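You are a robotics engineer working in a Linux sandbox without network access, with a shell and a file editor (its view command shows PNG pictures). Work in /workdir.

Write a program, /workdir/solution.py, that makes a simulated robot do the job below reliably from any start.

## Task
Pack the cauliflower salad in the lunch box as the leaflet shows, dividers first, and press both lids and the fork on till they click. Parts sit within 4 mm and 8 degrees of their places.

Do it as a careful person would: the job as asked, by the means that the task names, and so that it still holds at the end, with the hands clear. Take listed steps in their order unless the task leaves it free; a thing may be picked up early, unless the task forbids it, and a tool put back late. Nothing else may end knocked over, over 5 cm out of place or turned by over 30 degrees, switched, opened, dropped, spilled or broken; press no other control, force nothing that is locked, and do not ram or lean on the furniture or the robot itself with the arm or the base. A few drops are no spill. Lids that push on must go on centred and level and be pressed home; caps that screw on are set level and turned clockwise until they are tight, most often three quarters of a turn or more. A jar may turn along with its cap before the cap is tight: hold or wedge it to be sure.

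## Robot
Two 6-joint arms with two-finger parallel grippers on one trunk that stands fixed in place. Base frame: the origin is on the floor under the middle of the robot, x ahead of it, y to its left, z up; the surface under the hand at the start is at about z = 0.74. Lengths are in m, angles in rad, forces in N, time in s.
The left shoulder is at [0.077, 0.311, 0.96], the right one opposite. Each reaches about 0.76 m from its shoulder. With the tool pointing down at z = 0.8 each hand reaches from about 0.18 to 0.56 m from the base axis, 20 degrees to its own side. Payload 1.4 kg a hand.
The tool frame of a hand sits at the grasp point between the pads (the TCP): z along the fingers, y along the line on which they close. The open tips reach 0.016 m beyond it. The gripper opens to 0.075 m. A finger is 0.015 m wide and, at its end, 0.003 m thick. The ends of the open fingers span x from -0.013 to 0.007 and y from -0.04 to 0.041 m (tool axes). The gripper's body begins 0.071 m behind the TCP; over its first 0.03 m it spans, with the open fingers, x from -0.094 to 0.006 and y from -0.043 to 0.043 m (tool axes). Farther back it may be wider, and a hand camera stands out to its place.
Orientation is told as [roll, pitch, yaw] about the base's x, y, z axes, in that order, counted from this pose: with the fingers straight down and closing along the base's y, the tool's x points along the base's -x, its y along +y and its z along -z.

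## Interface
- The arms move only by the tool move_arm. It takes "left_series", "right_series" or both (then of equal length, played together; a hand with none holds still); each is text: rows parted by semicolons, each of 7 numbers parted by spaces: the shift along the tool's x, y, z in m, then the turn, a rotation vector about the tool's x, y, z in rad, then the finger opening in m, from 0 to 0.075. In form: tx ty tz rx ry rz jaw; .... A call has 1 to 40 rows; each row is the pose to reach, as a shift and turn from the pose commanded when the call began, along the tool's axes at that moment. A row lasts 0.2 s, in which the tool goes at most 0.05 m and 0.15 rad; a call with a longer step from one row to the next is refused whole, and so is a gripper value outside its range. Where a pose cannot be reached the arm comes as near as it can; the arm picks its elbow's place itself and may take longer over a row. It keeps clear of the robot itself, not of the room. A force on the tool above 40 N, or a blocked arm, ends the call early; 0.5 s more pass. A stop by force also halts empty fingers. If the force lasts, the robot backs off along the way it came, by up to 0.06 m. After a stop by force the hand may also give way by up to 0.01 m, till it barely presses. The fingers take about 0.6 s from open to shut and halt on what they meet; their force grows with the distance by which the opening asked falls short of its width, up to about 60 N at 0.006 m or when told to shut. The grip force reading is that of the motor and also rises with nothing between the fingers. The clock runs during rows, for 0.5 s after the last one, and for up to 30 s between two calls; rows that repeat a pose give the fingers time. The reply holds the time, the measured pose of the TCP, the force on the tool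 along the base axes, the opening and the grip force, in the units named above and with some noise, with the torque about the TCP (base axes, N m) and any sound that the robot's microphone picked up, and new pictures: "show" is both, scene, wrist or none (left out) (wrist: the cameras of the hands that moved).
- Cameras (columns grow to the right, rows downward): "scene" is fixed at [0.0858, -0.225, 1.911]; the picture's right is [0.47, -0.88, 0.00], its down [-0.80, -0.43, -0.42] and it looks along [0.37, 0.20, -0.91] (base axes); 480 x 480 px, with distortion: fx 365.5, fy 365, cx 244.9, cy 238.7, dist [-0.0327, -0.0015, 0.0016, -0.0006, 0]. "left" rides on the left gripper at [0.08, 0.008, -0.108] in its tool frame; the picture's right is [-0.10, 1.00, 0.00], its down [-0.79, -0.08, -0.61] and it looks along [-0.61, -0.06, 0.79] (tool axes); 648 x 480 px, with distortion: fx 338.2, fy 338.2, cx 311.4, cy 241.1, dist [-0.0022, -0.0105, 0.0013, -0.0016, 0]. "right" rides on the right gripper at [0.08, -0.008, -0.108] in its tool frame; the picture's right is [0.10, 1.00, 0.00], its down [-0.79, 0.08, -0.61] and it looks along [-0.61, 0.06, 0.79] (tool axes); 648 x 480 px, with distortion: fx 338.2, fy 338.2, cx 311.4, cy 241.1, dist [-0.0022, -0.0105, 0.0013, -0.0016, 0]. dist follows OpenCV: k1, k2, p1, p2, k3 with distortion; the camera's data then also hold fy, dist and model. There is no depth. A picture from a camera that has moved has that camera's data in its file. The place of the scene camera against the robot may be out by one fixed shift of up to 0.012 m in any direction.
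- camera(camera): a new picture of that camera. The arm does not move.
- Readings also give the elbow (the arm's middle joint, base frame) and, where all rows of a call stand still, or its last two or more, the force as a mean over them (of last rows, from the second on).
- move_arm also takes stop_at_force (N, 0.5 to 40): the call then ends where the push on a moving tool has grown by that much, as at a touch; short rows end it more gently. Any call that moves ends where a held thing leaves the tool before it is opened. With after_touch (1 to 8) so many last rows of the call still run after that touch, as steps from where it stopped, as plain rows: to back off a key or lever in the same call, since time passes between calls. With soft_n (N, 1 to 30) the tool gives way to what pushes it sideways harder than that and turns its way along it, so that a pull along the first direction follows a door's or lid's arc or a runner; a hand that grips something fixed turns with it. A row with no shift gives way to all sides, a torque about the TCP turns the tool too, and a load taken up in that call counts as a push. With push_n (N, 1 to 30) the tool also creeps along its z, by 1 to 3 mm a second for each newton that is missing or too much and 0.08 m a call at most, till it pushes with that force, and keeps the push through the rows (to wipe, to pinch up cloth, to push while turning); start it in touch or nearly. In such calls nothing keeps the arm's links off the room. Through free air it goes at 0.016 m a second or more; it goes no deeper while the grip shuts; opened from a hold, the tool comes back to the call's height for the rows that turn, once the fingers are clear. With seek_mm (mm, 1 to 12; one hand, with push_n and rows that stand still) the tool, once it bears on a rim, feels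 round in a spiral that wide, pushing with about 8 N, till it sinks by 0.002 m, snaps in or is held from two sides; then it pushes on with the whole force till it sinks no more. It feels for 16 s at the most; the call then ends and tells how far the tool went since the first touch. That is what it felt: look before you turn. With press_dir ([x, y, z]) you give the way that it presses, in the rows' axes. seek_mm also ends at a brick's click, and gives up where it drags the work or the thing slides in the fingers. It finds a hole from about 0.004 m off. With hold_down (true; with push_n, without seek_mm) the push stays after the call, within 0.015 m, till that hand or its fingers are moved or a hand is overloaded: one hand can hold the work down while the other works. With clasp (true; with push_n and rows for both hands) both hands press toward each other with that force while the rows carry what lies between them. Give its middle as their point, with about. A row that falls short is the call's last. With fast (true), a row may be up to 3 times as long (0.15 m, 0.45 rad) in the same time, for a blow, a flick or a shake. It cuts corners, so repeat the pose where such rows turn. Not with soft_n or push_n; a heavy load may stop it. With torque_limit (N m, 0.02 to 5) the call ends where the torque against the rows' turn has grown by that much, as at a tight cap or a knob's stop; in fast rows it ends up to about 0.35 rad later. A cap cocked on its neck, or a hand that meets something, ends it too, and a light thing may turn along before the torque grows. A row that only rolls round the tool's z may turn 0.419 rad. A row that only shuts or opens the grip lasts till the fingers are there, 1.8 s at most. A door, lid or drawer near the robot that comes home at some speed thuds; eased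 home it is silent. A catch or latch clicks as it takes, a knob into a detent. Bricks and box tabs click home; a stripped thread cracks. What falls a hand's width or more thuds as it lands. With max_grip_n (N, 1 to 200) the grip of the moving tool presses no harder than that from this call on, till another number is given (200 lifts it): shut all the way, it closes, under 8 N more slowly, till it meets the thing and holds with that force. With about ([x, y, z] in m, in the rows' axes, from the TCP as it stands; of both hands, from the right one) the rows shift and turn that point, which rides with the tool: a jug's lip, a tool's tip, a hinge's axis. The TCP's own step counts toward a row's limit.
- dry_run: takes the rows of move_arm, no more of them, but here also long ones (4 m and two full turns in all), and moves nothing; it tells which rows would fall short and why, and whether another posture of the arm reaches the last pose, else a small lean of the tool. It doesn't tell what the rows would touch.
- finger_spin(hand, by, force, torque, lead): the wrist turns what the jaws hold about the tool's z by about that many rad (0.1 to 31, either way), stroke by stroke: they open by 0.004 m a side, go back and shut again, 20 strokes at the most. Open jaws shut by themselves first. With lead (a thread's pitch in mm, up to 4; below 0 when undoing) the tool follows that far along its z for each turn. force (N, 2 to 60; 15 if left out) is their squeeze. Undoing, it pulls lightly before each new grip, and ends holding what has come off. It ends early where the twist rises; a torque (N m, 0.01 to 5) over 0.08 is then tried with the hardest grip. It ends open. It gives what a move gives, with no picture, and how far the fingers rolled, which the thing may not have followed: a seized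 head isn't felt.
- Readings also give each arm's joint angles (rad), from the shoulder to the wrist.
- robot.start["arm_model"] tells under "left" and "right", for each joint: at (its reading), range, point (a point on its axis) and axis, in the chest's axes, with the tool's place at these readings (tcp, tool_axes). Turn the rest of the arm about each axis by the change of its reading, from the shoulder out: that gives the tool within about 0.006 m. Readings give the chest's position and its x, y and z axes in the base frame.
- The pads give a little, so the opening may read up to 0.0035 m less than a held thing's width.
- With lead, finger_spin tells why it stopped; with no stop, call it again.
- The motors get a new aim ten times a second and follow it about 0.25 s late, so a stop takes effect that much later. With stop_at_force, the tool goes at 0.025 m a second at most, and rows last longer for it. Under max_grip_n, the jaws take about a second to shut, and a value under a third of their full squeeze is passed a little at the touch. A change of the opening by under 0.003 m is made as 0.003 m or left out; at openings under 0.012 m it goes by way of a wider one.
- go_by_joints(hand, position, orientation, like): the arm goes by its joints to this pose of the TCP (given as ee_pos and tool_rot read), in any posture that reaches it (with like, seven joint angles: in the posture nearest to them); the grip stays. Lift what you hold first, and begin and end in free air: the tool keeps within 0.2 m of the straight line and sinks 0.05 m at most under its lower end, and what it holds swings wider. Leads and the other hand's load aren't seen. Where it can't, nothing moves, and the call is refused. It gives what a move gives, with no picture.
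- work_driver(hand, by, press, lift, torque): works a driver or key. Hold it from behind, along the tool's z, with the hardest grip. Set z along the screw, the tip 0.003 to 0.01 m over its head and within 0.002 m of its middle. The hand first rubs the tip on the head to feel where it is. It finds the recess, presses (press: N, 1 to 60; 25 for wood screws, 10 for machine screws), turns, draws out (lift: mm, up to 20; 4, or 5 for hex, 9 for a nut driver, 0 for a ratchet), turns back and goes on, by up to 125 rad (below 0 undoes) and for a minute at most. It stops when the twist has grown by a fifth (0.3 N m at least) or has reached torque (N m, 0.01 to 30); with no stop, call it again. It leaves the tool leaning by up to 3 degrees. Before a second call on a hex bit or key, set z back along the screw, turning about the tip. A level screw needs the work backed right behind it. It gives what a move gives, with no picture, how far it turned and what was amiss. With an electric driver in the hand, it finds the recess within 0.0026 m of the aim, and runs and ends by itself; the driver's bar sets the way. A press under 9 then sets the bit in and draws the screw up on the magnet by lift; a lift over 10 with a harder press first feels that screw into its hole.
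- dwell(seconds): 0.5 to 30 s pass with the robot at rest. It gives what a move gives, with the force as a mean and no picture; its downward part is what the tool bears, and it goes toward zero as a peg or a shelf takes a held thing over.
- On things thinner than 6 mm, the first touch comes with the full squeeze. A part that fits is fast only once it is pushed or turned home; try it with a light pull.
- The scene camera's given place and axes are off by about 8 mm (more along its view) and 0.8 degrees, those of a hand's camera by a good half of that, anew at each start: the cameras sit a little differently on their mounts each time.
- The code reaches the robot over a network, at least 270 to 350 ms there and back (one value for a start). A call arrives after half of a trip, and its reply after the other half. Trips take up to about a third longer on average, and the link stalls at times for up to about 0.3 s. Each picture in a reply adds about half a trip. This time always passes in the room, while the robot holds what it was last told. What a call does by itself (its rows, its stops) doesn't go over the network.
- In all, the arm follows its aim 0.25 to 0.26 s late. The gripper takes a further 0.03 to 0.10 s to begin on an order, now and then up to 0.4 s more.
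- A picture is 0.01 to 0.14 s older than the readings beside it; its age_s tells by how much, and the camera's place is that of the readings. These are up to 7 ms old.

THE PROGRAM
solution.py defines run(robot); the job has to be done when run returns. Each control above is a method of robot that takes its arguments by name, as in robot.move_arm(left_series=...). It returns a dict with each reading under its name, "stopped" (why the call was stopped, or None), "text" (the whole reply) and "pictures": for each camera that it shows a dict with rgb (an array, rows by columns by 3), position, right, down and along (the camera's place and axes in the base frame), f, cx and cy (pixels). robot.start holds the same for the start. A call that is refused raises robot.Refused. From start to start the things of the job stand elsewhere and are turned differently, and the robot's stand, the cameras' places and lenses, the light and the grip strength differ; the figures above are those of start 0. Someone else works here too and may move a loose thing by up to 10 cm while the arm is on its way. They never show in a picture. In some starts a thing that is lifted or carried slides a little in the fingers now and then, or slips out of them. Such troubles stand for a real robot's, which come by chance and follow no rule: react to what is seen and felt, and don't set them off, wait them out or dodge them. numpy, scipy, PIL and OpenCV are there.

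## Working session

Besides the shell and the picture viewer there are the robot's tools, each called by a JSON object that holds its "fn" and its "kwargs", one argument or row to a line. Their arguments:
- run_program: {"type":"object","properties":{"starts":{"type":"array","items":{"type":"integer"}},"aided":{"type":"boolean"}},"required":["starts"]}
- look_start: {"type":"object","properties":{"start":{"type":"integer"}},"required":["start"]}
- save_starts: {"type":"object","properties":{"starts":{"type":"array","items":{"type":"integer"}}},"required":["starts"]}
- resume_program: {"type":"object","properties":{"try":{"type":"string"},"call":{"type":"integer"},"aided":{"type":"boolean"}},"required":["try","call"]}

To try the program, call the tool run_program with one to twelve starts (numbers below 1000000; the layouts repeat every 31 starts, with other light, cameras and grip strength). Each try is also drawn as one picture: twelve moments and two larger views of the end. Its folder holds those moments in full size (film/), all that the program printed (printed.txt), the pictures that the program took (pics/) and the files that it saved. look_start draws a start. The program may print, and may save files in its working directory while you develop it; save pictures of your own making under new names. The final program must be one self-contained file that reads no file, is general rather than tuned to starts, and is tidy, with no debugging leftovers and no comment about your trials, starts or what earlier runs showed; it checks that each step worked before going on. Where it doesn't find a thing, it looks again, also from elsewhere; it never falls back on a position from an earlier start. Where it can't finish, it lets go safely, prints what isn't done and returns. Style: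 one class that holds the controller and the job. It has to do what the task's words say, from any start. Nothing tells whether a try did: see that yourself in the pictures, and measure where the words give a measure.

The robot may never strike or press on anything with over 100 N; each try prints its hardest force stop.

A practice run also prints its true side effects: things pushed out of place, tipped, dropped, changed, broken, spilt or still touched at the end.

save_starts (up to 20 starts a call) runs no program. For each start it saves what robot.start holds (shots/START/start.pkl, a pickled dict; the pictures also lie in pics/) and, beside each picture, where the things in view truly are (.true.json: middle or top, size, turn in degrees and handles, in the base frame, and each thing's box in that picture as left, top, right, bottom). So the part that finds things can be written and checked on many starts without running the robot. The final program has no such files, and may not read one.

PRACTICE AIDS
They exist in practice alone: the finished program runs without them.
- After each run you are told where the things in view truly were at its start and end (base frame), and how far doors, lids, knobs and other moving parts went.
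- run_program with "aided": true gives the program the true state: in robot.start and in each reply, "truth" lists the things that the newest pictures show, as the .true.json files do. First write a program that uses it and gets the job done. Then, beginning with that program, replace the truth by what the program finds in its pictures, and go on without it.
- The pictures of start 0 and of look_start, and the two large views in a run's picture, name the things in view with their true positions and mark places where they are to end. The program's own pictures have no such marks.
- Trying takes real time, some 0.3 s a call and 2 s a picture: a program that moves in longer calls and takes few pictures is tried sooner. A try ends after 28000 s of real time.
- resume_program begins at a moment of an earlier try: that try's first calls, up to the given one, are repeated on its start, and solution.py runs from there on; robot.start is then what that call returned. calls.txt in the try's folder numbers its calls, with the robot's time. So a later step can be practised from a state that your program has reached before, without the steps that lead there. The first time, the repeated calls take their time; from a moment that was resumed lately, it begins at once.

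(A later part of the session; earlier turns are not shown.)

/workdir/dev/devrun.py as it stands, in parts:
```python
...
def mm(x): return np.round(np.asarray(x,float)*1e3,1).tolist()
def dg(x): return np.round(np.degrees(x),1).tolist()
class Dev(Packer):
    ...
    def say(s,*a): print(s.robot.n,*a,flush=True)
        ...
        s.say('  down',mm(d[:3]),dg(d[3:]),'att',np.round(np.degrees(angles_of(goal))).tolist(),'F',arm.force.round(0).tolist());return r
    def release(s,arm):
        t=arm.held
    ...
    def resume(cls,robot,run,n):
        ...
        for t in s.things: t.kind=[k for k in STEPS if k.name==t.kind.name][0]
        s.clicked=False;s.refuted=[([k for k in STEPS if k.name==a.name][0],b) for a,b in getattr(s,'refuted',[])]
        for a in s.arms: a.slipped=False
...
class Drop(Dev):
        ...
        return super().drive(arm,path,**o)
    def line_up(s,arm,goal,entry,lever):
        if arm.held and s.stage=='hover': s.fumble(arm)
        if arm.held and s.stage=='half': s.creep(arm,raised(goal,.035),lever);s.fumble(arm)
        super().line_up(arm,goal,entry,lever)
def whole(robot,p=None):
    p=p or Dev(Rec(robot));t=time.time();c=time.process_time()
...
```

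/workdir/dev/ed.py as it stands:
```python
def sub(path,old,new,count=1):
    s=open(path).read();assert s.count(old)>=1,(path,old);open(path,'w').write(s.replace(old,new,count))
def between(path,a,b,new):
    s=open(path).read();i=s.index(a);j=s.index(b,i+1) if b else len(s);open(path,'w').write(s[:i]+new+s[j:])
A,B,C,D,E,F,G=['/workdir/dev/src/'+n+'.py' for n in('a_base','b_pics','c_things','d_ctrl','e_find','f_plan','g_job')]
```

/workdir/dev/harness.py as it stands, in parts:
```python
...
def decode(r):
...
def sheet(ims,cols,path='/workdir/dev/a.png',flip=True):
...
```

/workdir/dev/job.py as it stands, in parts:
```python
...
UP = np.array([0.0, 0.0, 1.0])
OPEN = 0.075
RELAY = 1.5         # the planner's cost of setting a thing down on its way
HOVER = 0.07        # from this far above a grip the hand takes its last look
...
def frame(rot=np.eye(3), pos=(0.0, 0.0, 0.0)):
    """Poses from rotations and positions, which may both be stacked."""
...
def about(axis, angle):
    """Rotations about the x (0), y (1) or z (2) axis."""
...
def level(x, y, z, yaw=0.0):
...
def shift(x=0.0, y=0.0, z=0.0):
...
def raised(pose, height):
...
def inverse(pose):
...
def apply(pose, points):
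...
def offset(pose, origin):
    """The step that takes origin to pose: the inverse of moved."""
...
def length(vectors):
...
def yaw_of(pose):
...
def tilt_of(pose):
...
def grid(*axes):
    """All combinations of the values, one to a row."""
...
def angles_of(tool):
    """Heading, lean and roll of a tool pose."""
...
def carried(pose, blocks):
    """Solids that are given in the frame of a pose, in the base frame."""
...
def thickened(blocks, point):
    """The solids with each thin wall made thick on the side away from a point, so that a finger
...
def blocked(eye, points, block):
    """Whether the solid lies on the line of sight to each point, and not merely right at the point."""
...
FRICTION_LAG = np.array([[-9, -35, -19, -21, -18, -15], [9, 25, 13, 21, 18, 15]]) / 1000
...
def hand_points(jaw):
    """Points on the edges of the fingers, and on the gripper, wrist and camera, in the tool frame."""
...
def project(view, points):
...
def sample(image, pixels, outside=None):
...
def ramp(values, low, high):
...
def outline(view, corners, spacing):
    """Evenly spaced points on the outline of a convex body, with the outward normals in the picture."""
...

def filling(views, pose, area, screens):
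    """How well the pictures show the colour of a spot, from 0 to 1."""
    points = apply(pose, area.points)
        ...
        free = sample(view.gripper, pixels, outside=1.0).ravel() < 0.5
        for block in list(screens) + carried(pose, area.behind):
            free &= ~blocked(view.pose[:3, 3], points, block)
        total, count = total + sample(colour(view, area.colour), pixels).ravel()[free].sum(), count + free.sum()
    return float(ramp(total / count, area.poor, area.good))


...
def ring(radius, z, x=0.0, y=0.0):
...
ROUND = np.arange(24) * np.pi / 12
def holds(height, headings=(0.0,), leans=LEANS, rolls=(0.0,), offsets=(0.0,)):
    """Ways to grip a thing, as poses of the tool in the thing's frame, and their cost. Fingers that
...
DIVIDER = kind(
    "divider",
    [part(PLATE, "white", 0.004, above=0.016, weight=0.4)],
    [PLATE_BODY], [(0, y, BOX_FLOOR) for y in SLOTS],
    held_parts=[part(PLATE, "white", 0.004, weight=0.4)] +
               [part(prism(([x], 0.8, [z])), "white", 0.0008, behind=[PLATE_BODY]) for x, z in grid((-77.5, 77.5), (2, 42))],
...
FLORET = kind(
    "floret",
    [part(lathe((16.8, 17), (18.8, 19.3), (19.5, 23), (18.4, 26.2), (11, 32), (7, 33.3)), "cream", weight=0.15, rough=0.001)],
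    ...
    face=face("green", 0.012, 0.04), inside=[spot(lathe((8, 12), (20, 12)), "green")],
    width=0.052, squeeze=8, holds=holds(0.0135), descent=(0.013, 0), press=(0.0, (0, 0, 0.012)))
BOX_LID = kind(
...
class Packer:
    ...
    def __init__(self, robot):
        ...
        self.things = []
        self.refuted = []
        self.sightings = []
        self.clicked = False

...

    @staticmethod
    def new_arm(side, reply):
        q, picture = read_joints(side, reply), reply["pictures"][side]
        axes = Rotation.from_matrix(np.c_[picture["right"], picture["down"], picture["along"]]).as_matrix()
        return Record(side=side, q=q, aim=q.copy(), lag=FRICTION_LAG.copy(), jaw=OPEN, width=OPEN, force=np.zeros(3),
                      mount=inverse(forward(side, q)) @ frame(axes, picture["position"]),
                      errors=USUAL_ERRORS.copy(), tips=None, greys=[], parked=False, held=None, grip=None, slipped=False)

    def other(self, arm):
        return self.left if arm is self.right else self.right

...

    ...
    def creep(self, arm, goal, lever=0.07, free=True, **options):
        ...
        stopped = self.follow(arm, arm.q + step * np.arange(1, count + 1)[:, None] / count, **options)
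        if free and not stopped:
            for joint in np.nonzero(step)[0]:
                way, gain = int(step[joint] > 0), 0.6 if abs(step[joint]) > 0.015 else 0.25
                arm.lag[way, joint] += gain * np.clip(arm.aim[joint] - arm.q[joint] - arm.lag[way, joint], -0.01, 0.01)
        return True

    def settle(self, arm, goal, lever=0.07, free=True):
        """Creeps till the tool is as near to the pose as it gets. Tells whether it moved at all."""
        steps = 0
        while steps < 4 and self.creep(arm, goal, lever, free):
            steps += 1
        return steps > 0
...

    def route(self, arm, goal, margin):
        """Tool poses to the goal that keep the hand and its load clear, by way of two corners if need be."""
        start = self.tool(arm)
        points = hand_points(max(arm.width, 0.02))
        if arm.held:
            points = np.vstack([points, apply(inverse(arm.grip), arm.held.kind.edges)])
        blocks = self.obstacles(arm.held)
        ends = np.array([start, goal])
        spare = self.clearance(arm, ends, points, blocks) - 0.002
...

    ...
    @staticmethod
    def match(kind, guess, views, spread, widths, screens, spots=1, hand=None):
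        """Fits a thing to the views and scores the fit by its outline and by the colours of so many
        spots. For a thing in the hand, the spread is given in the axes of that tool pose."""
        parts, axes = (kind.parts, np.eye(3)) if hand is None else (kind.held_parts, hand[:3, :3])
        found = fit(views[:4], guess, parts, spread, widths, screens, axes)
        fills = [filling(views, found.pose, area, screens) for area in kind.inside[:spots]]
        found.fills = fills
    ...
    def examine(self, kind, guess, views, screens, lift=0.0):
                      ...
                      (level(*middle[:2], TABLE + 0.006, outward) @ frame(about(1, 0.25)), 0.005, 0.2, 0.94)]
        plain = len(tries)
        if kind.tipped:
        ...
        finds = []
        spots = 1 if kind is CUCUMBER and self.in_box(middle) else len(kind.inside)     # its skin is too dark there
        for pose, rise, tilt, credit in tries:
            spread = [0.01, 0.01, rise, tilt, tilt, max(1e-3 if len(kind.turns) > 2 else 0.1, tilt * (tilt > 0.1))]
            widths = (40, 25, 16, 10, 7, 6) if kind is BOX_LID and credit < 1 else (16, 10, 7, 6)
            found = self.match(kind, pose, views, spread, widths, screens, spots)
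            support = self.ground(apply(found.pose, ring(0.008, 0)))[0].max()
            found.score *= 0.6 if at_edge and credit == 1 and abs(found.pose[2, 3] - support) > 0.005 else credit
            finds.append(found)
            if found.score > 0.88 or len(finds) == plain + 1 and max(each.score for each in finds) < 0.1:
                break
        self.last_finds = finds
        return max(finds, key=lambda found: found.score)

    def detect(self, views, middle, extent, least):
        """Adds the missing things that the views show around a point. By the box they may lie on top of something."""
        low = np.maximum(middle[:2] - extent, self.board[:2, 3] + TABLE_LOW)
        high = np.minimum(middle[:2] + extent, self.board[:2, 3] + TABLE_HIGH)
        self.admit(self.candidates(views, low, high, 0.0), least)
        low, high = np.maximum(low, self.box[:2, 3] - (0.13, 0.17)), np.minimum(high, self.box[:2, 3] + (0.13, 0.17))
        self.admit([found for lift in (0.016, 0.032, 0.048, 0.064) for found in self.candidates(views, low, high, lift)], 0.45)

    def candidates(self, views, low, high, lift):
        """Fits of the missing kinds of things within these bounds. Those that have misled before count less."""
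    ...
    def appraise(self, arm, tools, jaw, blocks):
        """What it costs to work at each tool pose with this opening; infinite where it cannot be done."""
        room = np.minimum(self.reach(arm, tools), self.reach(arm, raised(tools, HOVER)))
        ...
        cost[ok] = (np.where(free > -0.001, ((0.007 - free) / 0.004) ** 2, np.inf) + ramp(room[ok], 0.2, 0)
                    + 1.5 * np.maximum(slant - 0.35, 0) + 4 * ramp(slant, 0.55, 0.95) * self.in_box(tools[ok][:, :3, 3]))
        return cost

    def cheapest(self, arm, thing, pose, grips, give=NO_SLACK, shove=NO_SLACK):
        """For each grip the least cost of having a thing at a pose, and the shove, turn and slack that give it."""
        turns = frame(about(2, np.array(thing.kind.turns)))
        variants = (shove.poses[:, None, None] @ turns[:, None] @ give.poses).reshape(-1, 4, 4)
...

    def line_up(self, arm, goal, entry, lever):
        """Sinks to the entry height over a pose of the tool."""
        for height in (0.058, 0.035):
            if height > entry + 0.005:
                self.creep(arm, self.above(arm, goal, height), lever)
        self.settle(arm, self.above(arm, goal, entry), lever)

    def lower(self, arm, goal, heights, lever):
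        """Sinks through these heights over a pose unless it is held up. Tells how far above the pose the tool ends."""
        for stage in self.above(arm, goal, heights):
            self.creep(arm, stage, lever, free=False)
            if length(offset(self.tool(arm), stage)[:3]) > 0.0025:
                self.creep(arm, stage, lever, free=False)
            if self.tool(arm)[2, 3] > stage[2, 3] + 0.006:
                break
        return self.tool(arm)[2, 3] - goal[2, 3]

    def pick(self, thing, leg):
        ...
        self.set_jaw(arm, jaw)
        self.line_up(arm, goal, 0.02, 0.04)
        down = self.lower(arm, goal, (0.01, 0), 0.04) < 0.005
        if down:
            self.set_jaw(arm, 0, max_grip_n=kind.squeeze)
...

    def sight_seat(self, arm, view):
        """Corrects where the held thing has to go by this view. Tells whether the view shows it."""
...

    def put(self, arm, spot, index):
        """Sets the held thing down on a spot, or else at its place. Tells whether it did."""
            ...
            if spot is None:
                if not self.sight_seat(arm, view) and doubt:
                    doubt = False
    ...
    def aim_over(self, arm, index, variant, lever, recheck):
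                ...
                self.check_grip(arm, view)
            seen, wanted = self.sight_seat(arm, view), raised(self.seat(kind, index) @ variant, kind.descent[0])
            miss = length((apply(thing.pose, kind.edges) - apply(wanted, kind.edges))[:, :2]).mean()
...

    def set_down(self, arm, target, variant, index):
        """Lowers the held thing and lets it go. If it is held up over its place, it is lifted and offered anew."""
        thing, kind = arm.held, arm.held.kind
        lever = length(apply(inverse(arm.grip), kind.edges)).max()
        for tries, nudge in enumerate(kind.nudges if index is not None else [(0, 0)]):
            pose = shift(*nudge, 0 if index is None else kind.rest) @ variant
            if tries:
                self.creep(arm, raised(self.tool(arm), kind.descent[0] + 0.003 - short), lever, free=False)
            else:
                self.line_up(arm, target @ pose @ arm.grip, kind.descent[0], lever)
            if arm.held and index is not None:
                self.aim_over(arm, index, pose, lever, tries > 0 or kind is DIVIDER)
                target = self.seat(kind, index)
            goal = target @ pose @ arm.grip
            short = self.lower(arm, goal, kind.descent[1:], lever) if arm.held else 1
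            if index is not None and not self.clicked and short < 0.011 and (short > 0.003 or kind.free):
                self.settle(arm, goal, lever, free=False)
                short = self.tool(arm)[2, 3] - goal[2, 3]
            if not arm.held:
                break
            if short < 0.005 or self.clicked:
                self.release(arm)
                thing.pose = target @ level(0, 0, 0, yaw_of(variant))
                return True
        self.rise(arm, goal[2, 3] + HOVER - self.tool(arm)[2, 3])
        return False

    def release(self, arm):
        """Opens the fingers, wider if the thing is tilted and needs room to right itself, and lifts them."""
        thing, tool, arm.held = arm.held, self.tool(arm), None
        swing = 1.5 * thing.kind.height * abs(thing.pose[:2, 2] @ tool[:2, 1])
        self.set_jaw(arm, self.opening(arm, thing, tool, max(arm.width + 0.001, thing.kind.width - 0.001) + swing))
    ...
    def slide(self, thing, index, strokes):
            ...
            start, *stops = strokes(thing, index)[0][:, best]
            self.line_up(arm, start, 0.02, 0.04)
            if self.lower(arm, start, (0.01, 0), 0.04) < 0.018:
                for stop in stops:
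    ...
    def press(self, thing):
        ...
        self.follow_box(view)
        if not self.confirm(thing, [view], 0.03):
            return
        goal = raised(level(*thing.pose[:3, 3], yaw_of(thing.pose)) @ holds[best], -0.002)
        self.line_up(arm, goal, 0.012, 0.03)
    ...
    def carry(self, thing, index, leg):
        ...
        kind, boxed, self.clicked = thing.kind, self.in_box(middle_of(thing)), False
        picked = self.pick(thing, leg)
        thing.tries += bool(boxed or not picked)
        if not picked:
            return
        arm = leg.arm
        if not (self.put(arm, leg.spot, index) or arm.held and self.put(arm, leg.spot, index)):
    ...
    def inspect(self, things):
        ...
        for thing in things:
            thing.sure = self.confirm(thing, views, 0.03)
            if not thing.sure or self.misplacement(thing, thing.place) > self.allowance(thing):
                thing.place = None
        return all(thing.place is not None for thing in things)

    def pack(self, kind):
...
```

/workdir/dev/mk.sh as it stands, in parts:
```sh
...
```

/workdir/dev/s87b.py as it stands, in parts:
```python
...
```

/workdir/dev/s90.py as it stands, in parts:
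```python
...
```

```bash
cd /workdir/dev && cp -r src src_bak11 && cat > e_.py <<'E'
from ed import *
# glare
sub(B,'''def filling(views, pose, area, screens):
    """How well the pictures show the colour of a spot, from 0 to 1."""''','''def filling(views, pose, area, screens, lenient):
    """How well the pictures show the colour of a spot, from 0 to 1. If lenient, glare counts as hidden."""''')
sub(B,'''        for block in list(screens) + carried(pose, area.behind):
            free &= ~blocked(view.pose[:3, 3], points, block)
        total''','''        if lenient:
            free &= sample(view.image, pixels).min(-1).ravel() < 0.85 * view.ceiling
        for block in list(screens) + carried(pose, area.behind):
            free &= ~blocked(view.pose[:3, 3], points, block)
        total''')
sub(E,'''    def match(kind, guess, views, spread, widths, screens, spots=1, hand=None):
        """Fits a thing to the views and scores the fit by its outline and by the colours of so many
        spots. For a thing in the hand, the spread is given in the axes of that tool pose."""''','''    def match(kind, guess, views, spread, widths, screens, spots=None, hand=None):
        """Fits a thing to the views and scores the fit by its outline and by the colours of so many
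        spots, or leniently by the first. For a thing in the hand, the spread is in the axes of that tool pose."""''')
sub(E,"fills = [filling(views, found.pose, area, screens) for area in kind.inside[:spots]]","fills = [filling(views, found.pose, area, screens, not spots) for area in kind.inside[:spots or 1]]")
# lags
sub(D,'''        if free and not stopped:
            for joint''','''        if free and not stopped and not self.held_up(arm, goal):
            for joint''')
sub(D,'''arm.aim[joint] - arm.q[joint] - arm.lag[way, joint], -0.01, 0.01)
        return True
''','''arm.aim[joint] - arm.q[joint] - arm.lag[way, joint], -0.01, 0.01)
            arm.lag = FRICTION_LAG * np.clip(arm.lag / FRICTION_LAG, 0.4, 2.0)
        return True

    def held_up(self, arm, goal):
        """Whether the tool has stayed higher above a pose than the joints' friction can explain."""
        return self.tool(arm)[2, 3] > goal[2, 3] + 0.009
''')
sub(D,'''    def route(self, arm, goal, margin):
        """Tool poses to the goal that keep the hand and its load clear, by way of two corners if need be."""
        start = self.tool(arm)
        points = hand_points(max(arm.width, 0.02))
        if arm.held:
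            points = np.vstack([points, apply(inverse(arm.grip), arm.held.kind.edges)])
        blocks = self.obstacles(arm.held)
''','''    @staticmethod
    def bulk(arm):
        """Points on the hand and its load, in the tool frame."""
        points = hand_points(max(arm.width, 0.02))
        return np.vstack([points, apply(inverse(arm.grip), arm.held.kind.edges)]) if arm.held else points

    def route(self, arm, goal, margin):
        """Tool poses to the goal that keep the hand and its load clear, by way of two corners if need be."""
        start, points, blocks = self.tool(arm), self.bulk(arm), self.obstacles(arm.held)
''')
sub(D,'''        self.refuted = []
''','''        self.refuted = []
        self.shunned = []
''')
sub(F,'''        """What it costs to work at each tool pose with this opening; infinite where it cannot be done."""''',
'''        """What it costs to work at each tool pose with this opening; infinite where it cannot be done,
        and more where the work has failed before."""''')
sub(F,'''self.in_box(tools[ok][:, :3, 3]))
        return cost
''','''self.in_box(tools[ok][:, :3, 3]))
        for tool in self.shunned:
            alike = ramp((tools[..., :3, :3] * tool[:3, :3]).sum((-1, -2)), 2.4, 2.9)
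            cost += alike * (length(tools[..., :3, 3] - tool[:3, 3]) < 0.015)
        return cost
''')
between(F,'    def line_up(','    def lower(','''    def line_up(self, arm, goal, entry, lever):
        """Sinks to the entry height over a pose of the tool, a little aside if that is clearer of the
        rims on the way. Tells whether it got there."""
        asides = frame(pos=grid(*[np.linspace(-0.004, 0.004, 5)] * 2, [0]))
        ways = asides[:, None] @ self.above(arm, goal, np.linspace(entry, max(entry, 0.04), 5))
        room = self.clearance(arm, ways, self.bulk(arm), thickened(self.obstacles(arm.held), goal[:3, 3]), 0.008)
        aside = asides[np.argmin(((0.008 - room) ** 2).sum(1) + 0.5 * length(asides[:, :3, 3]) ** 2)]
        for height in [height for height in (0.058, 0.035) if height > entry + 0.005] + [entry]:
            stage = aside @ self.above(arm, goal, height)
            self.creep(arm, stage, lever)
        if self.held_up(arm, stage) and self.creep(arm, stage, lever) and self.held_up(arm, stage):
            return False
        self.settle(arm, self.above(arm, goal, entry), lever)
        return True

''')
sub(F,'''        self.line_up(arm, goal, 0.02, 0.04)
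        down = self.lower(arm, goal, (0.01, 0), 0.04) < 0.005
''','''        down = self.line_up(arm, goal, 0.02, 0.04) and self.lower(arm, goal, (0.01, 0), 0.04) < 0.005
''')
between(F,'    def sight_seat(','    def put(','')
sub(F,"if not self.sight_seat(arm, view) and doubt:","if not self.follow_box(view) and doubt:")
sub(F,"seen, wanted = self.sight_seat(arm, view),","seen, wanted = self.follow_box(view),")
between(F,'    def set_down(','    def release(','''    def set_down(self, arm, target, variant, index):
        """Lowers the held thing and lets it go. If it is held up over its place, it is lifted and offered anew."""
        thing, kind = arm.held, arm.held.kind
        lever = length(apply(inverse(arm.grip), kind.edges)).max()
        nudges = kind.nudges if index is not None else [(0, 0)]
        for tries, nudge in enumerate(nudges):
            pose = shift(*nudge, 0 if index is None else kind.rest) @ variant
            goal = target @ pose @ arm.grip
            if tries:
                self.creep(arm, raised(self.tool(arm), goal[2, 3] + kind.descent[0] + 0.003 - self.tool(arm)[2, 3]), lever, free=False)
            elif not self.line_up(arm, goal, kind.descent[0], lever):
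                break
            if arm.held and index is not None:
                self.aim_over(arm, index, pose, lever, tries > 0 or kind is DIVIDER)
                target = self.seat(kind, index)
                goal = target @ pose @ arm.grip
            short = self.lower(arm, goal, kind.descent[1:], lever) if arm.held else 1
            if index is not None and not self.clicked and short < 0.011 and (short > 0.003 or kind.free):
                self.settle(arm, goal, lever, free=False)
                short = self.tool(arm)[2, 3] - goal[2, 3]
            if not arm.held:
                break
            if short < (0.003 if kind.press and tries < len(nudges) - 1 else 0.005) or self.clicked:
                self.release(arm)
                thing.pose = target @ level(0, 0, 0, yaw_of(variant))
                return True
        self.shunned.append(goal)
        self.rise(arm, goal[2, 3] + HOVER - self.tool(arm)[2, 3])
        return False

''')
sub(F,'''            self.line_up(arm, start, 0.02, 0.04)
            if self.lower(arm, start, (0.01, 0), 0.04) < 0.018:''','''            if self.line_up(arm, start, 0.02, 0.04) and self.lower(arm, start, (0.01, 0), 0.04) < 0.018:''')
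sub(F,'''        if not self.confirm(thing, [view], 0.03):
            return
        goal = raised''','''        if not self.confirm(thing, [view], 0.03) or self.misplacement(thing, thing.place) > 1.2:
            return
        goal = raised''')
sub(G,'''        picked = self.pick(thing, leg)
        thing.tries += bool(boxed or not picked)
        if not picked:
            return
''','''        meant = thing.pose @ leg.turn @ leg.hold
        picked = self.pick(thing, leg)
        thing.tries += bool(boxed or not picked)
        if not picked:
            self.shunned.append(meant)
            return
''')
sub(C,'''holds=holds(0.0135), descent=(0.013, 0), press=(0.0, (0, 0, 0.012)))''','''holds=holds(0.0135), descent=(0.013, 0), press=(0.0, (0, 0, 0.012)),
    nudges=np.array([(0, 0), (2.5, 0), (-2.5, 0), (0, 2.5), (0, -2.5), (0, 0)]) / 1000)''')
E
python e_.py && ./mk.sh && python -c "import job" && OMP_NUM_THREADS=1 python s90.py
cat > s93.py <<'E'
"""floret studies and inspections, replayed: scores of upright and tipped fits"""
from vw import *
from s87b import load_ck
import re
def cases(run):
    V=views_of(run);cks=sorted(int(f.split('ck')[-1][:-4]) for f in glob.glob('/workdir/runs/%s/ck*.pkl'%run))
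    start=None
    for l in open('/workdir/runs/%s/printed.txt'%run):
        m=re.match(r'(\d+) (STUDY floret \[(.*?)\]|INSPECT)',l)
        if m: start=int(m.group(1));at=m.group(3) and np.array(m.group(3).split(),float);continue
        m=re.match(r'(\d+)\s+(studied|confirm floret 3)',l)
        if m and start is not None:
            vs=[v for v in V if start<v.n<=int(m.group(1))][:3]
            if vs: yield run,start,vs,at,max([c for c in cks if c<=start] or cks[:1])
            start=None
        elif re.match(r'\d+ (PICK|DONE)',l): start=None
def setup(run,vs,ck):
    s=load_ck(run,ck);s.box=vs[0].box;s.shunned=[]
    for a in s.arms: a.held=None
    s.things=[Record(kind=KIND[n],pose=P,place=pl,fast=n=='divider' and pl is not None,sure=True,tries=0) for n,P,pl,h in vs[0].things]
    return s
def align(s,vs,boxed):
    views=[]
    for v in vs:
        view=build(v)
        if not boxed or Packer.follow_box(s,view): view.box=s.box;views.append(view)
    for view in views: view.pose=s.box@inverse(view.box)@view.pose
    return views
def truth_of(vs,p):
    T=[t for v in vs[::-1] for t in decode(v.reply).get('truth',[]) if t['name']=='raw floret']
    return min(T,key=lambda t:length(np.array(t['centre'])-p)) if T else None
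if __name__=='__main__':
  for run in sys.argv[1:]:
    for run,n,vs,at,ck in cases(run):
        s=setup(run,vs,ck);Fl=s.of_kind(FLORET)
        own=[min(Fl,key=lambda t:length(t.pose[:2,3]-at))] if at is not None else [t for t in Fl if t.place is not None]
        if at is None and len(own)<6: own=[min(own,key=lambda t:length(project(build(vs[0]),middle_of(t)[None])[0]-(320,130)))]
        views=align(s,vs,s.in_box(middle_of(own[0])))
        if not views: continue
        for t in own:
            f=Packer.examine(s,FLORET,t.pose,views,s.screens(t));L=s.last_finds;T=truth_of(vs,middle_of(t))
            Packer.confirm(s,t,views,.03)
            up=max(x.score for x in L if tilt_of(x.pose)<.5) if any(tilt_of(x.pose)<.5 for x in L) else 0
            tp=max([x.score for x in L if tilt_of(x.pose)>=.5] or [0])
            bad=T and (T['tilt']>30)!=(tilt_of(f.pose)>.5)
            if bad or up<.88 or (T and T['tilt']>30): print(run,n,'box' if s.in_box(middle_of(t)) else 'tab','true',T and T['tilt'],'conf %.2f up %.2f tip %.2f'%(s.last_confirm.score,up,tp),'fills',np.round(L[0].fills,2),'BAD' if bad else '',flush=True)
E
OMP_NUM_THREADS=1 python s93.py 033_start41
```

```text
533 0.7906318947120949 1.0 [0.0, 1.0] [183.8465 189.8414 180.5606] 192.65488
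542 0.723052978515625 1.0 [0.0, 1.0] [192.215  192.6548 191.2957] 192.65488
551 0.6845101250542535 1.0 [0.0, 1.0] [192.4428 192.6548 192.1461] 192.65488
033_start41 126 tab true 66 conf 0.86 up 0.43 tip 0.81 fills [1.   0.63] 
033_start41 216 tab true 0 conf 0.87 up 0.88 tip 0.36 fills [1. 1.] 
033_start41 259 tab true 66 conf 0.25 up 0.58 tip 0.43 fills [1. 1.] BAD
033_start41 332 box true 0 conf 0.96 up 0.72 tip 0.49 fills [1.   0.75] 
033_start41 376 box true 0 conf 0.96 up 0.72 tip 0.52 fills [1.   0.75] 
033_start41 528 box true 0 conf 0.98 up 0.73 tip 0.56 fills [1.   0.75] 
033_start41 600 box true 0 conf 0.94 up 0.70 tip 0.46 fills [1.   0.75] 
033_start41 600 box true 0 conf 0.94 up 0.70 tip 0.35 fills [1.   0.75] 
033_start41 600 box true 66 conf 0.82 up 0.61 tip 0.76 fills [1.   0.75] 
033_start41 600 box true 0 conf 0.99 up 0.74 tip 0.54 fills [1.   0.75] 
033_start41 600 box true 0 conf 0.98 up 0.73 tip 0.50 fills [1.   0.75] 
033_start41 600 box true 0 conf 0.86 up 0.63 tip 0.57 fills [1.   0.75] 
033_start41 645 box true 0 conf 0.96 up 0.72 tip 0.44 fills [1.   0.75] 
033_start41 645 box true 0 conf 0.92 up 0.68 tip 0.31 fills [1.   0.75] 
033_start41 645 box true 66 conf 0.75 up 0.53 tip 0.75 fills [1.   0.75] 
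033_start41 645 box true 0 conf 0.98 up 0.73 tip 0.49 fills [1.   0.75] 
033_start41 645 box true 0 conf 0.94 up 0.66 tip 0.42 fills [1.   0.69] 
033_start41 679 box true 0 conf 0.95 up 0.71 tip 0.42 fills [1.   0.75] 
033_start41 679 box true 0 conf 0.92 up 0.70 tip 0.28 fills [1.   0.75] 
033_start41 679 box true 66 conf 0.75 up 0.54 tip 0.78 fills [1.   0.75] 
033_start41 679 box true 0 conf 0.97 up 0.73 tip 0.45 fills [1.   0.75] 
033_start41 679 box true 0 conf 0.98 up 0.74 tip 0.43 fills [1.   0.79] 
033_start41 772 box true 0 conf 0.92 up 0.68 tip 0.54 fills [1.   0.75] 
033_start41 772 box true 0 conf 0.97 up 0.68 tip 0.55 fills [1.   0.75] 
033_start41 772 box true 66 conf 0.82 up 0.61 tip 0.60 fills [1.   0.75] BAD
033_start41 772 box true 0 conf 0.80 up 0.56 tip 0.47 fills [1.   0.75] 
033_start41 772 box true 0 conf 0.95 up 0.83 tip 0.50 fills [1. 1.] 
033_start41 1093 box true 0 conf 0.96 up 0.72 tip 0.42 fills [1.   0.75] 
033_start41 1093 box true 0 conf 0.94 up 0.70 tip 0.32 fills [1.   0.75] 
033_start41 1093 box true 66 conf 0.76 up 0.54 tip 0.76 fills [1.   0.75] 
033_start41 1093 box true 0 conf 0.98 up 0.73 tip 0.48 fills [1.   0.75] 
033_start41 1093 box true 0 conf 0.97 up 0.85 tip 0.44 fills [1.   0.89] 
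033_start41 1093 box true 0 conf 0.92 up 0.68 tip 0.50 fills [1.   0.75] 
```

```bash
cd /workdir/dev && cat > s94.py <<'E'
from s93 import *
run,N=sys.argv[1],int(sys.argv[2])
for run,n,vs,at,ck in cases(run):
    if n!=N: continue
    s=setup(run,vs,ck);Fl=s.of_kind(FLORET)
    t=min(Fl,key=lambda t:length(t.pose[:2,3]-at)) if at is not None else [t for t in Fl if t.place is not None][int(sys.argv[3])]
    views=align(s,vs,s.in_box(middle_of(t)))
    f=Packer.examine(s,FLORET,t.pose,views,s.screens(t));L=s.last_finds
    for x in L: print('%.2f sh%.2f'%(x.score,x.share),np.round(x.fills,2),dg(tilt_of(x.pose)),dg(np.arctan2(x.pose[1,2],x.pose[0,2])),mm(apply(x.pose,UP[None]*.02)[0]))
    print(truth_of(vs,middle_of(t)))
    ims=[]
    for x in (L[0],max(L[1:],key=lambda x:x.score*(tilt_of(x.pose)>.5))):
      for view in views:
        S=3;im=cv2.resize(np.clip(view.image,0,255).astype(np.uint8),None,fx=S,fy=S,interpolation=cv2.INTER_CUBIC)
        dots(im,view,outline(view,apply(x.pose,FLORET.parts[0].corners),.004)[0],(255,0,0),S)
        dots(im,view,apply(x.pose,FLORET.inside[1].points[::4]),(0,0,255),S)
        u=(np.clip(project(view,middle_of(t)[None])[0],(75,75),(648-75,480-75))*S).astype(int)
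        ims.append(im[u[1]-225:u[1]+225,u[0]-225:u[0]+225].copy())
    sheet(ims,3)
E
OMP_NUM_THREADS=1 python s94.py 033_start41 259
```

```text
0.58 sh0.58 [1. 1.] 0.0 128.8 [329.1, -150.2, 759.9]
0.16 sh0.26 [1.   0.66] 65.9 -135.7 [331.3, -155.4, 759.0]
0.12 sh0.27 [1.  0.5] 65.7 -90.6 [327.6, -153.6, 758.6]
0.18 sh0.36 [1.   0.57] 65.3 -44.8 [330.8, -154.9, 758.9]
0.23 sh0.26 [1. 1.] 65.8 1.0 [332.8, -155.1, 759.4]
0.16 sh0.38 [1.   0.47] 66.6 47.3 [323.8, -157.2, 758.5]
0.43 sh0.51 [1.   0.93] 65.1 89.1 [327.9, -152.8, 760.2]
0.28 sh0.49 [1.   0.63] 66.3 132.8 [331.3, -151.4, 758.7]
0.16 sh0.37 [1.   0.47] 65.1 179.0 [332.0, -153.0, 759.1]
{'name': 'raw floret', 'centre': [0.329, -0.146, 0.755], 'size': [0.041, 0.039, 0.034], 'yaw': -48.0, 'tilt': 66, 'foot_top_z': [0.725, 0.786]}
```

View /workdir/dev/a.png

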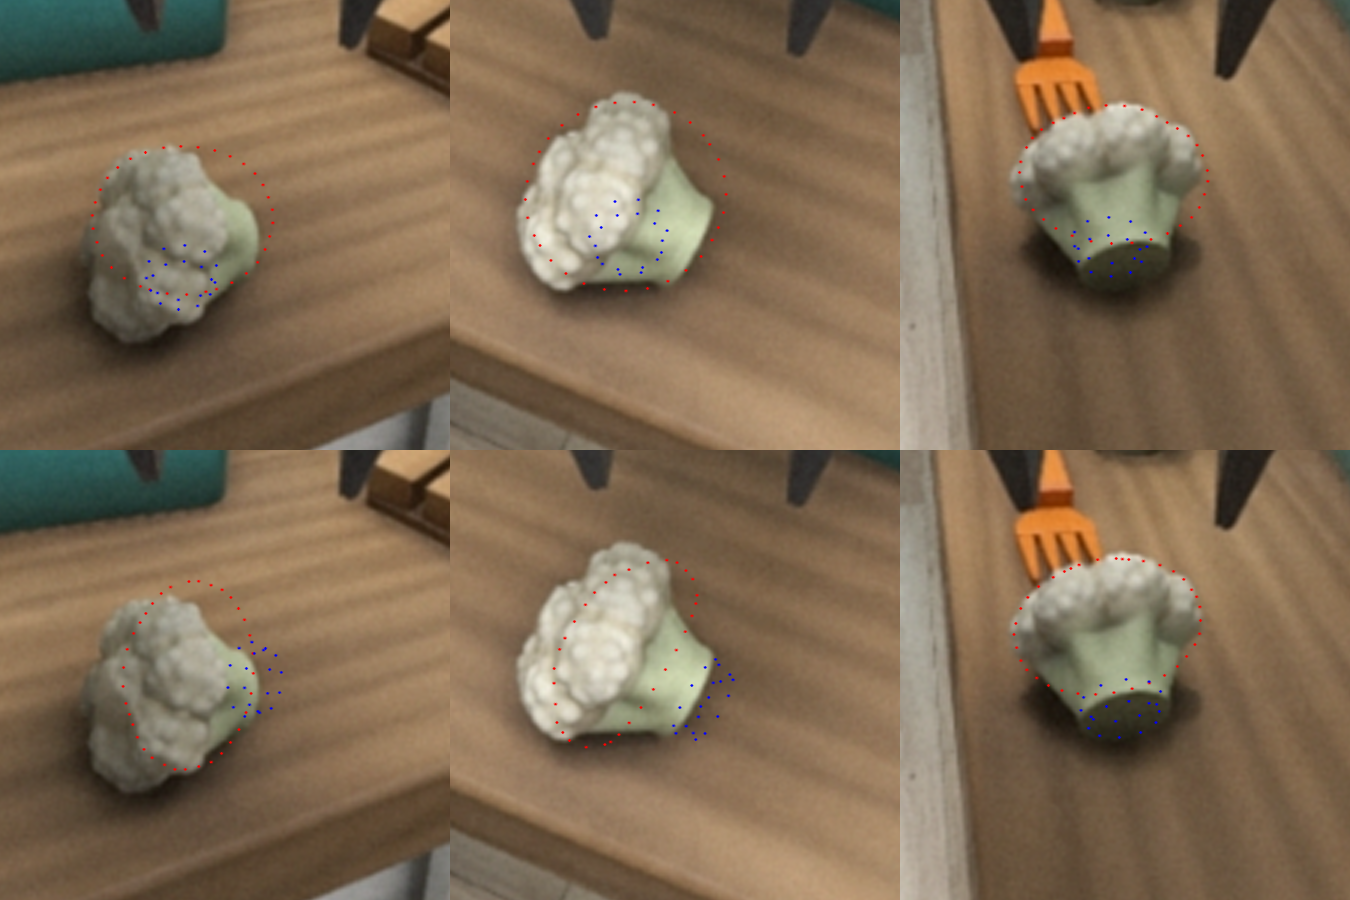

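```bash
cd /workdir/dev && cat > e_.py <<'E'
from ed import *
between(E,'''        plain = len(tries)''','''    def detect(''','''        spots = 1 if kind is CUCUMBER and self.in_box(middle) else len(kind.inside)     # its skin is too dark there
        finds = []

        def attempt(pose, rise, tilt, credit):
            spread = [0.01, 0.01, rise, tilt, tilt, max(1e-3 if len(kind.turns) > 2 else 0.1, tilt * (tilt > 0.1))]
            widths = (40, 25, 16, 10, 7, 6) if kind is BOX_LID and credit < 1 else (16, 10, 7, 6)
            found = self.match(kind, pose, views, spread, widths, screens, spots)
            support = self.ground(apply(found.pose, ring(0.008, 0)))[0].max()
            found.score *= 0.6 if at_edge and credit == 1 and abs(found.pose[2, 3] - support) > 0.005 else credit
            finds.append(found)
            return found.score > 0.88

        if not any(attempt(*each) for each in tries) and kind.tipped:
            (tilt, height), centre = kind.tipped, level(*finds[0].pose[:2, 3], upright[2, 3])
            for turn in ROUND[::3]:
                pose = raised(centre, height) @ frame(about(2, turn) @ about(1, tilt)) @ shift(z=-TIPSH * kind.height)
                if attempt(pose, 0.003 + lift / 10, 0.15, 0.9) or max(found.score for found in finds) < 0.1:
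                    break
        self.last_finds = finds
        return max(finds, key=lambda found: found.score)

''')
sub(A,"RELAY = 1.5 ","TIPSH = 0.5\nRELAY = 1.5 ")
E
python e_.py && ./mk.sh && cat > s95.py <<'E'
"""tipped florets: score of the tipped fit against the offset of the guess"""
from s93 import *
import job
out=[]
for run in sys.argv[1:]:
    for run,n,vs,at,ck in cases(run):
        s=setup(run,vs,ck);Fl=s.of_kind(FLORET)
        own=[min(Fl,key=lambda t:length(t.pose[:2,3]-at))] if at is not None else [t for t in Fl if t.place is not None]
        own=[t for t in own if (truth_of(vs,middle_of(t)) or {'tilt':0})['tilt']>30 and length(np.array(truth_of(vs,middle_of(t))['centre'])-middle_of(t))<.02]
        if not own: continue
        views=align(s,vs,s.in_box(middle_of(own[0])))
        for t in own:
            row=[]
            for job.TIPSH in (.35,.45,.55,.65):
                f=Packer.examine(s,FLORET,t.pose,views,s.screens(t));L=s.last_finds
                row.append('%.2f'%max([x.score for x in L if tilt_of(x.pose)>=.5] or [0]))
            print(run,n,'box' if s.in_box(middle_of(t)) else 'tab','up %.2f'%max(x.score for x in L if tilt_of(x.pose)<.5),row,flush=True)
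E
OMP_NUM_THREADS=1 python s95.py 033_start41 025_start33 026_start34 028_start37 027_start37 029_start37 2>&1 | tail -30
```

```text
033_start41 126 tab up 0.43 ['0.81', '0.81', '0.81', '0.81']
033_start41 259 tab up 0.58 ['0.65', '0.71', '0.72', '0.72']
033_start41 600 box up 0.61 ['0.70', '0.78', '0.82', '0.82']
033_start41 645 box up 0.53 ['0.70', '0.75', '0.80', '0.81']
033_start41 679 box up 0.54 ['0.71', '0.78', '0.81', '0.82']
033_start41 772 box up 0.61 ['0.52', '0.56', '0.57', '0.58']
033_start41 1093 box up 0.54 ['0.70', '0.77', '0.80', '0.81']
025_start33 132 tab up 0.38 ['0.86', '0.86', '0.86', '0.86']
028_start37 177 box up 0.55 ['0.59', '0.59', '0.59', '0.59']
```

```bash
cd /workdir/dev && cat > e_.py <<'E'
from ed import *
sub(A,"TIPSH = 0.5\n","")
sub(E,"TIPSH","0.6")
E
python e_.py && ./mk.sh && OMP_NUM_THREADS=1 python s94.py 033_start41 772 2
```

```text
0.61 sh0.81 [1.   0.75] 0.0 179.4 [510.0, -49.2, 763.8]
0.24 sh0.50 [1.   0.52] 66.1 0.3 [513.3, -49.6, 763.1]
0.34 sh0.71 [1.   0.53] 67.2 46.1 [511.8, -47.6, 763.1]
0.27 sh0.50 [1.   0.61] 65.8 90.3 [510.4, -48.4, 763.4]
0.36 sh0.66 [1.   0.61] 64.1 135.6 [508.7, -47.5, 763.7]
0.50 sh0.74 [1.   0.75] 63.7 -178.3 [509.8, -49.8, 763.6]
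0.59 sh0.87 [1.   0.75] 65.4 -135.5 [511.1, -48.2, 762.7]
0.40 sh0.65 [1.   0.68] 63.9 -93.6 [509.3, -49.9, 764.0]
0.16 sh0.39 [1.   0.46] 65.3 -45.4 [508.4, -48.9, 763.1]
{'name': 'raw floret', 'centre': [0.513, -0.045, 0.759], 'size': [0.041, 0.039, 0.034], 'yaw': 93.0, 'tilt': 66, 'foot_top_z': [0.729, 0.79]}
```

View /workdir/dev/a.png

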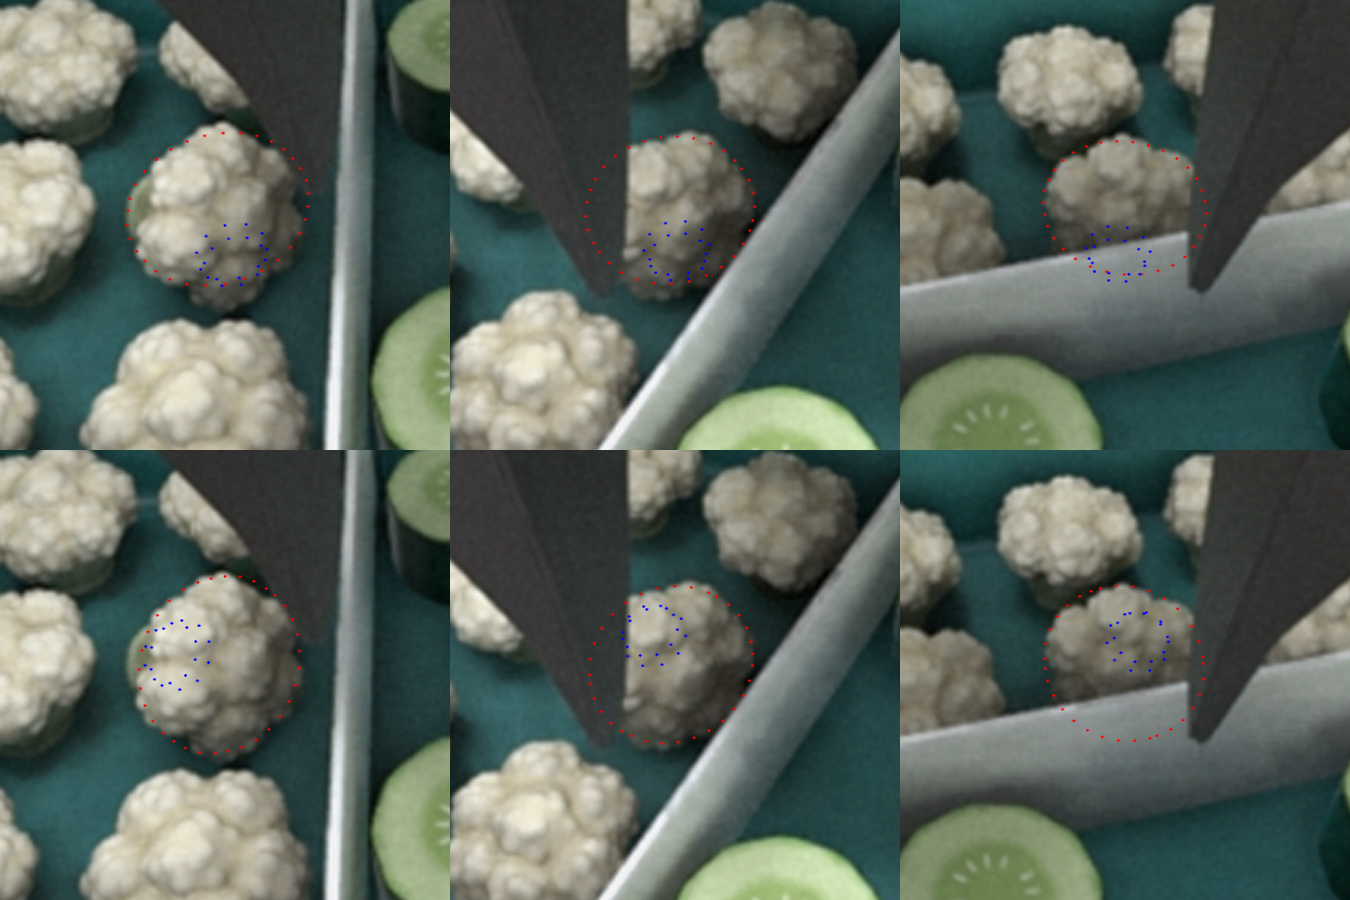

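```bash
cd /workdir/dev && (OMP_NUM_THREADS=1 python s93.py 025_start33 025_start34 025_start35 025_start36 026_start34 031_start38 > o1.txt 2>&1 & OMP_NUM_THREADS=1 python s93.py 028_start37 033_start39 033_start40 033_start41 033_start42 024_start32 > o2.txt 2>&1; wait); cat o1.txt o2.txt | wc -l; cat o1.txt o2.txt | awk '{ if ($5>30 || $11>$9-0.1 || $7<0.88) print }' | cut -c1-120; grep -h "confirm floret 1" ../runs/03[1-3]*/printed.txt ../runs/025*/printed.txt | grep TRUE | sed 's/.*sc\([0-9.]*\).*TRUE.* t/\1 /' | sort | head -24 | tr '\n' ';'
```

```text
181
025_start33 132 tab true 63 conf 0.89 up 0.38 tip 0.86 fills [1.   0.49] 
025_start35 128 tab true 0 conf 0.87 up 0.86 tip 0.33 fills [1. 1.] 
025_start35 135 tab true 0 conf 0.81 up 0.79 tip 0.37 fills [1. 1.] 
025_start35 303 box true 0 conf 0.87 up 0.66 tip 0.35 fills [1.   0.75] 
025_start35 303 box true 0 conf 0.84 up 0.63 tip 0.35 fills [1.   0.75] 
025_start35 303 box true 0 conf 0.82 up 0.60 tip 0.26 fills [1.   0.75] 
025_start35 575 box true 0 conf 0.85 up 0.65 tip 0.32 fills [1.   0.75] 
025_start35 575 box true 0 conf 0.81 up 0.60 tip 0.29 fills [1.   0.75] 
025_start36 161 tab true 0 conf 0.00 up 0.00 tip 0.00 fills [0.   0.48] 
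028_start37 148 box true 0 conf 0.00 up 0.60 tip 0.36 fills [1.   0.75] 
028_start37 170 box true 63 conf 0.00 up 0.01 tip 0.00 fills [0.14 0.75] BAD
028_start37 177 box true 63 conf 0.82 up 0.55 tip 0.59 fills [1.   0.75] 
028_start37 226 box true 0 conf 0.00 up 0.66 tip 0.56 fills [1.   0.75] 
028_start37 278 tab true 0 conf 0.56 up 0.75 tip 0.36 fills [1. 1.] 
028_start37 337 box true 0 conf 0.09 up 0.68 tip 0.38 fills [1.   0.75] 
028_start37 359 box true 0 conf 0.11 up 0.62 tip 0.35 fills [1.   0.75] 
028_start37 431 box true 0 conf 0.87 up 0.65 tip 0.25 fills [1.   0.75] 
028_start37 431 box true 0 conf 0.85 up 0.63 tip 0.42 fills [1.   0.75] 
033_start41 126 tab true 66 conf 0.86 up 0.43 tip 0.81 fills [1.   0.63] 
033_start41 216 tab true 0 conf 0.87 up 0.88 tip 0.38 fills [1. 1.] 
033_start41 259 tab true 66 conf 0.25 up 0.58 tip 0.72 fills [1. 1.] 
033_start41 600 box true 66 conf 0.82 up 0.61 tip 0.82 fills [1.   0.75] 
033_start41 600 box true 0 conf 0.86 up 0.63 tip 0.56 fills [1.   0.75] 
033_start41 645 box true 66 conf 0.75 up 0.53 tip 0.82 fills [1.   0.75] 
033_start41 679 box true 66 conf 0.75 up 0.54 tip 0.81 fills [1.   0.75] 
033_start41 772 box true 66 conf 0.82 up 0.61 tip 0.59 fills [1.   0.75] BAD
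033_start41 772 box true 0 conf 0.80 up 0.56 tip 0.50 fills [1.   0.75] 
033_start41 1093 box true 66 conf 0.76 up 0.54 tip 0.81 fills [1.   0.75] 
033_start42 229 tab true 0 conf 0.00 up 0.00 tip 0.00 fills [0.   0.48] 
024_start32 239 tab true 0 conf 0.83 up 0.82 tip 0.51 fills [1. 1.] 
024_start32 287 tab true 63 conf 0.00 up 0.08 tip 0.30 fills [1.   0.51] 
024_start32 312 tab true 63 conf 0.67 up 0.38 tip 0.71 fills [1.   0.74] 
024_start32 319 tab true 0 conf 0.85 up 0.85 tip 0.38 fills [1. 1.] 
024_start32 493 tab true 0 conf 0.87 up 0.87 tip 0.41 fills [1. 1.] 
0.80 0;0.80 0;0.81 0;0.81 0;0.83 0;0.84 0;0.84 0;0.85 0;0.85 66;0.86 0;0.87 0;0.87 0;0.87 66;0.88 0;0.89 0;0.89 0;0.89 0;0.90 0;0.90 0;0.90 66;0.91 0;0.91 0;0.92 0;0.92 0;
```

```bash
cd /workdir/dev && cat > e_.py <<'E'
from ed import *
sub(G,'''            thing.sure = self.confirm(thing, views, 0.03)
''','''            thing.sure = self.confirm(thing, views, 0.03)
            if thing.sure and thing.kind is FLORET:     # from above, one that has fallen over looks much the same
                pose = self.examine(FLORET, thing.pose, views, self.screens(thing)).pose
                thing.pose = pose if tilt_of(pose) > 0.5 else thing.pose
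''')
sub('devrun.py',"        s.clicked=False;s.refuted","        s.shunned=getattr(s,'shunned',[]);s.clicked=False;s.refuted")
sub('devrun.py',"""    def release(s,arm):""","""    def line_up(s,arm,goal,entry,lever):
        r=super().line_up(arm,goal,entry,lever)
        if not r: s.say('  HELD UP',mm(offset(s.tool(arm),goal)[:3]),'F',arm.force.round(0).tolist())
        return r
    def release(s,arm):""")
sub('devrun.py',"        super().line_up(arm,goal,entry,lever)\ndef whole","        return super().line_up(arm,goal,entry,lever)\ndef whole")
E
python e_.py && ./mk.sh && cat > s96.py <<'E'
from s93 import *
import time
run='033_start41';s=load_ck(run,158);s.shunned=[]
for v in views_of('033_start40'):
    if v.n in (533,542,551):
        view=build(v);P=[P for n,P,pl,h in v.things if n=='cucumber chunk' and length(P[:2,3]-(.298,.04))<.02][0]
        f=Packer.match(CUCUMBER,P,[view],[.006,.006,.0015,.003,.003,.001],(20,12,6,4),[]);print(v.n,f.score)
# the sideways offset chosen for typical descents
calls=[]
s.creep=lambda arm,goal,*a,**k:(calls.append(goal),False)[1]
s.held_up=lambda *a:False
for kind in (FLORET,CUCUMBER,CORN_CUP,POT,BOX_LID):
  for i in range(len(kind.places)):
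    t=[t for t in s.of_kind(kind) if t.place is None][0]
    arm=s.left;seat=s.box@kind.places[i];c,v=s.cheapest(arm,t,seat,kind.holds.poses,kind.slacks[i]);j=np.argmin(c+kind.holds.cost)
    if not np.isfinite(c[j]): arm=s.right;c,v=s.cheapest(arm,t,seat,kind.holds.poses,kind.slacks[i]);j=np.argmin(c+kind.holds.cost)
    arm.held,arm.grip,arm.width=t,kind.holds.poses[j],kind.width-.002;goal=seat@v[j]@arm.grip;calls.clear();t0=time.time()
    Packer.line_up(s,arm,goal,kind.descent[0],.05);print(kind.name,i,mm(kind.places[i][:2,3]),dg(angles_of(goal)),mm((calls[0]-goal)[:2,3]@s.box[:2,:2]),'%.2fs'%(time.time()-t0));arm.held=None
E
OMP_NUM_THREADS=1 python s96.py
```

```text
533 0.5929739210340712
542 0.5422897338867188
551 0.5133825937906901
floret 0 [51.0, 89.2] [-138.3, -15.0, -0.2] [-3.9, -2.2] 0.01s
floret 1 [51.0, 39.2] [56.7, 15.0, -25.7] [-2.1, 1.9] 0.01s
floret 2 [-51.0, 89.2] [-93.2, 14.7, -11.5] [4.1, -1.8] 0.01s
floret 3 [-51.0, 39.2] [-48.3, 14.7, -25.7] [2.0, 0.1] 0.01s
floret 4 [0.0, 89.2] [-93.2, 22.2, -0.1] [0.1, -2.0] 0.01s
floret 5 [0.0, 39.2] [-93.2, 22.2, -0.1] [0.0, 0.0] 0.01s
cucumber chunk 0 [51.0, -17.2] [-84.4, 29.0, 12.5] [0.0, 0.0] 0.01s
cucumber chunk 1 [-51.0, -17.2] [-87.1, 29.0, -12.5] [0.0, 0.0] 0.01s
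cucumber chunk 2 [0.0, -17.2] [-93.2, 29.6, -0.1] [0.0, 0.0] 0.01s
corn cup 0 [-39.1, -81.1] [-93.2, 29.6, -0.1] [0.0, 0.0] 0.01s
dressing pot 0 [38.6, -81.1] [-63.3, 37.1, 0.0] [0.0, 0.0] 0.01s
lunch box lid 0 [0.0, 0.0] [-3.4, 29.7, 0.2] [0.0, 0.0] 0.01s
```

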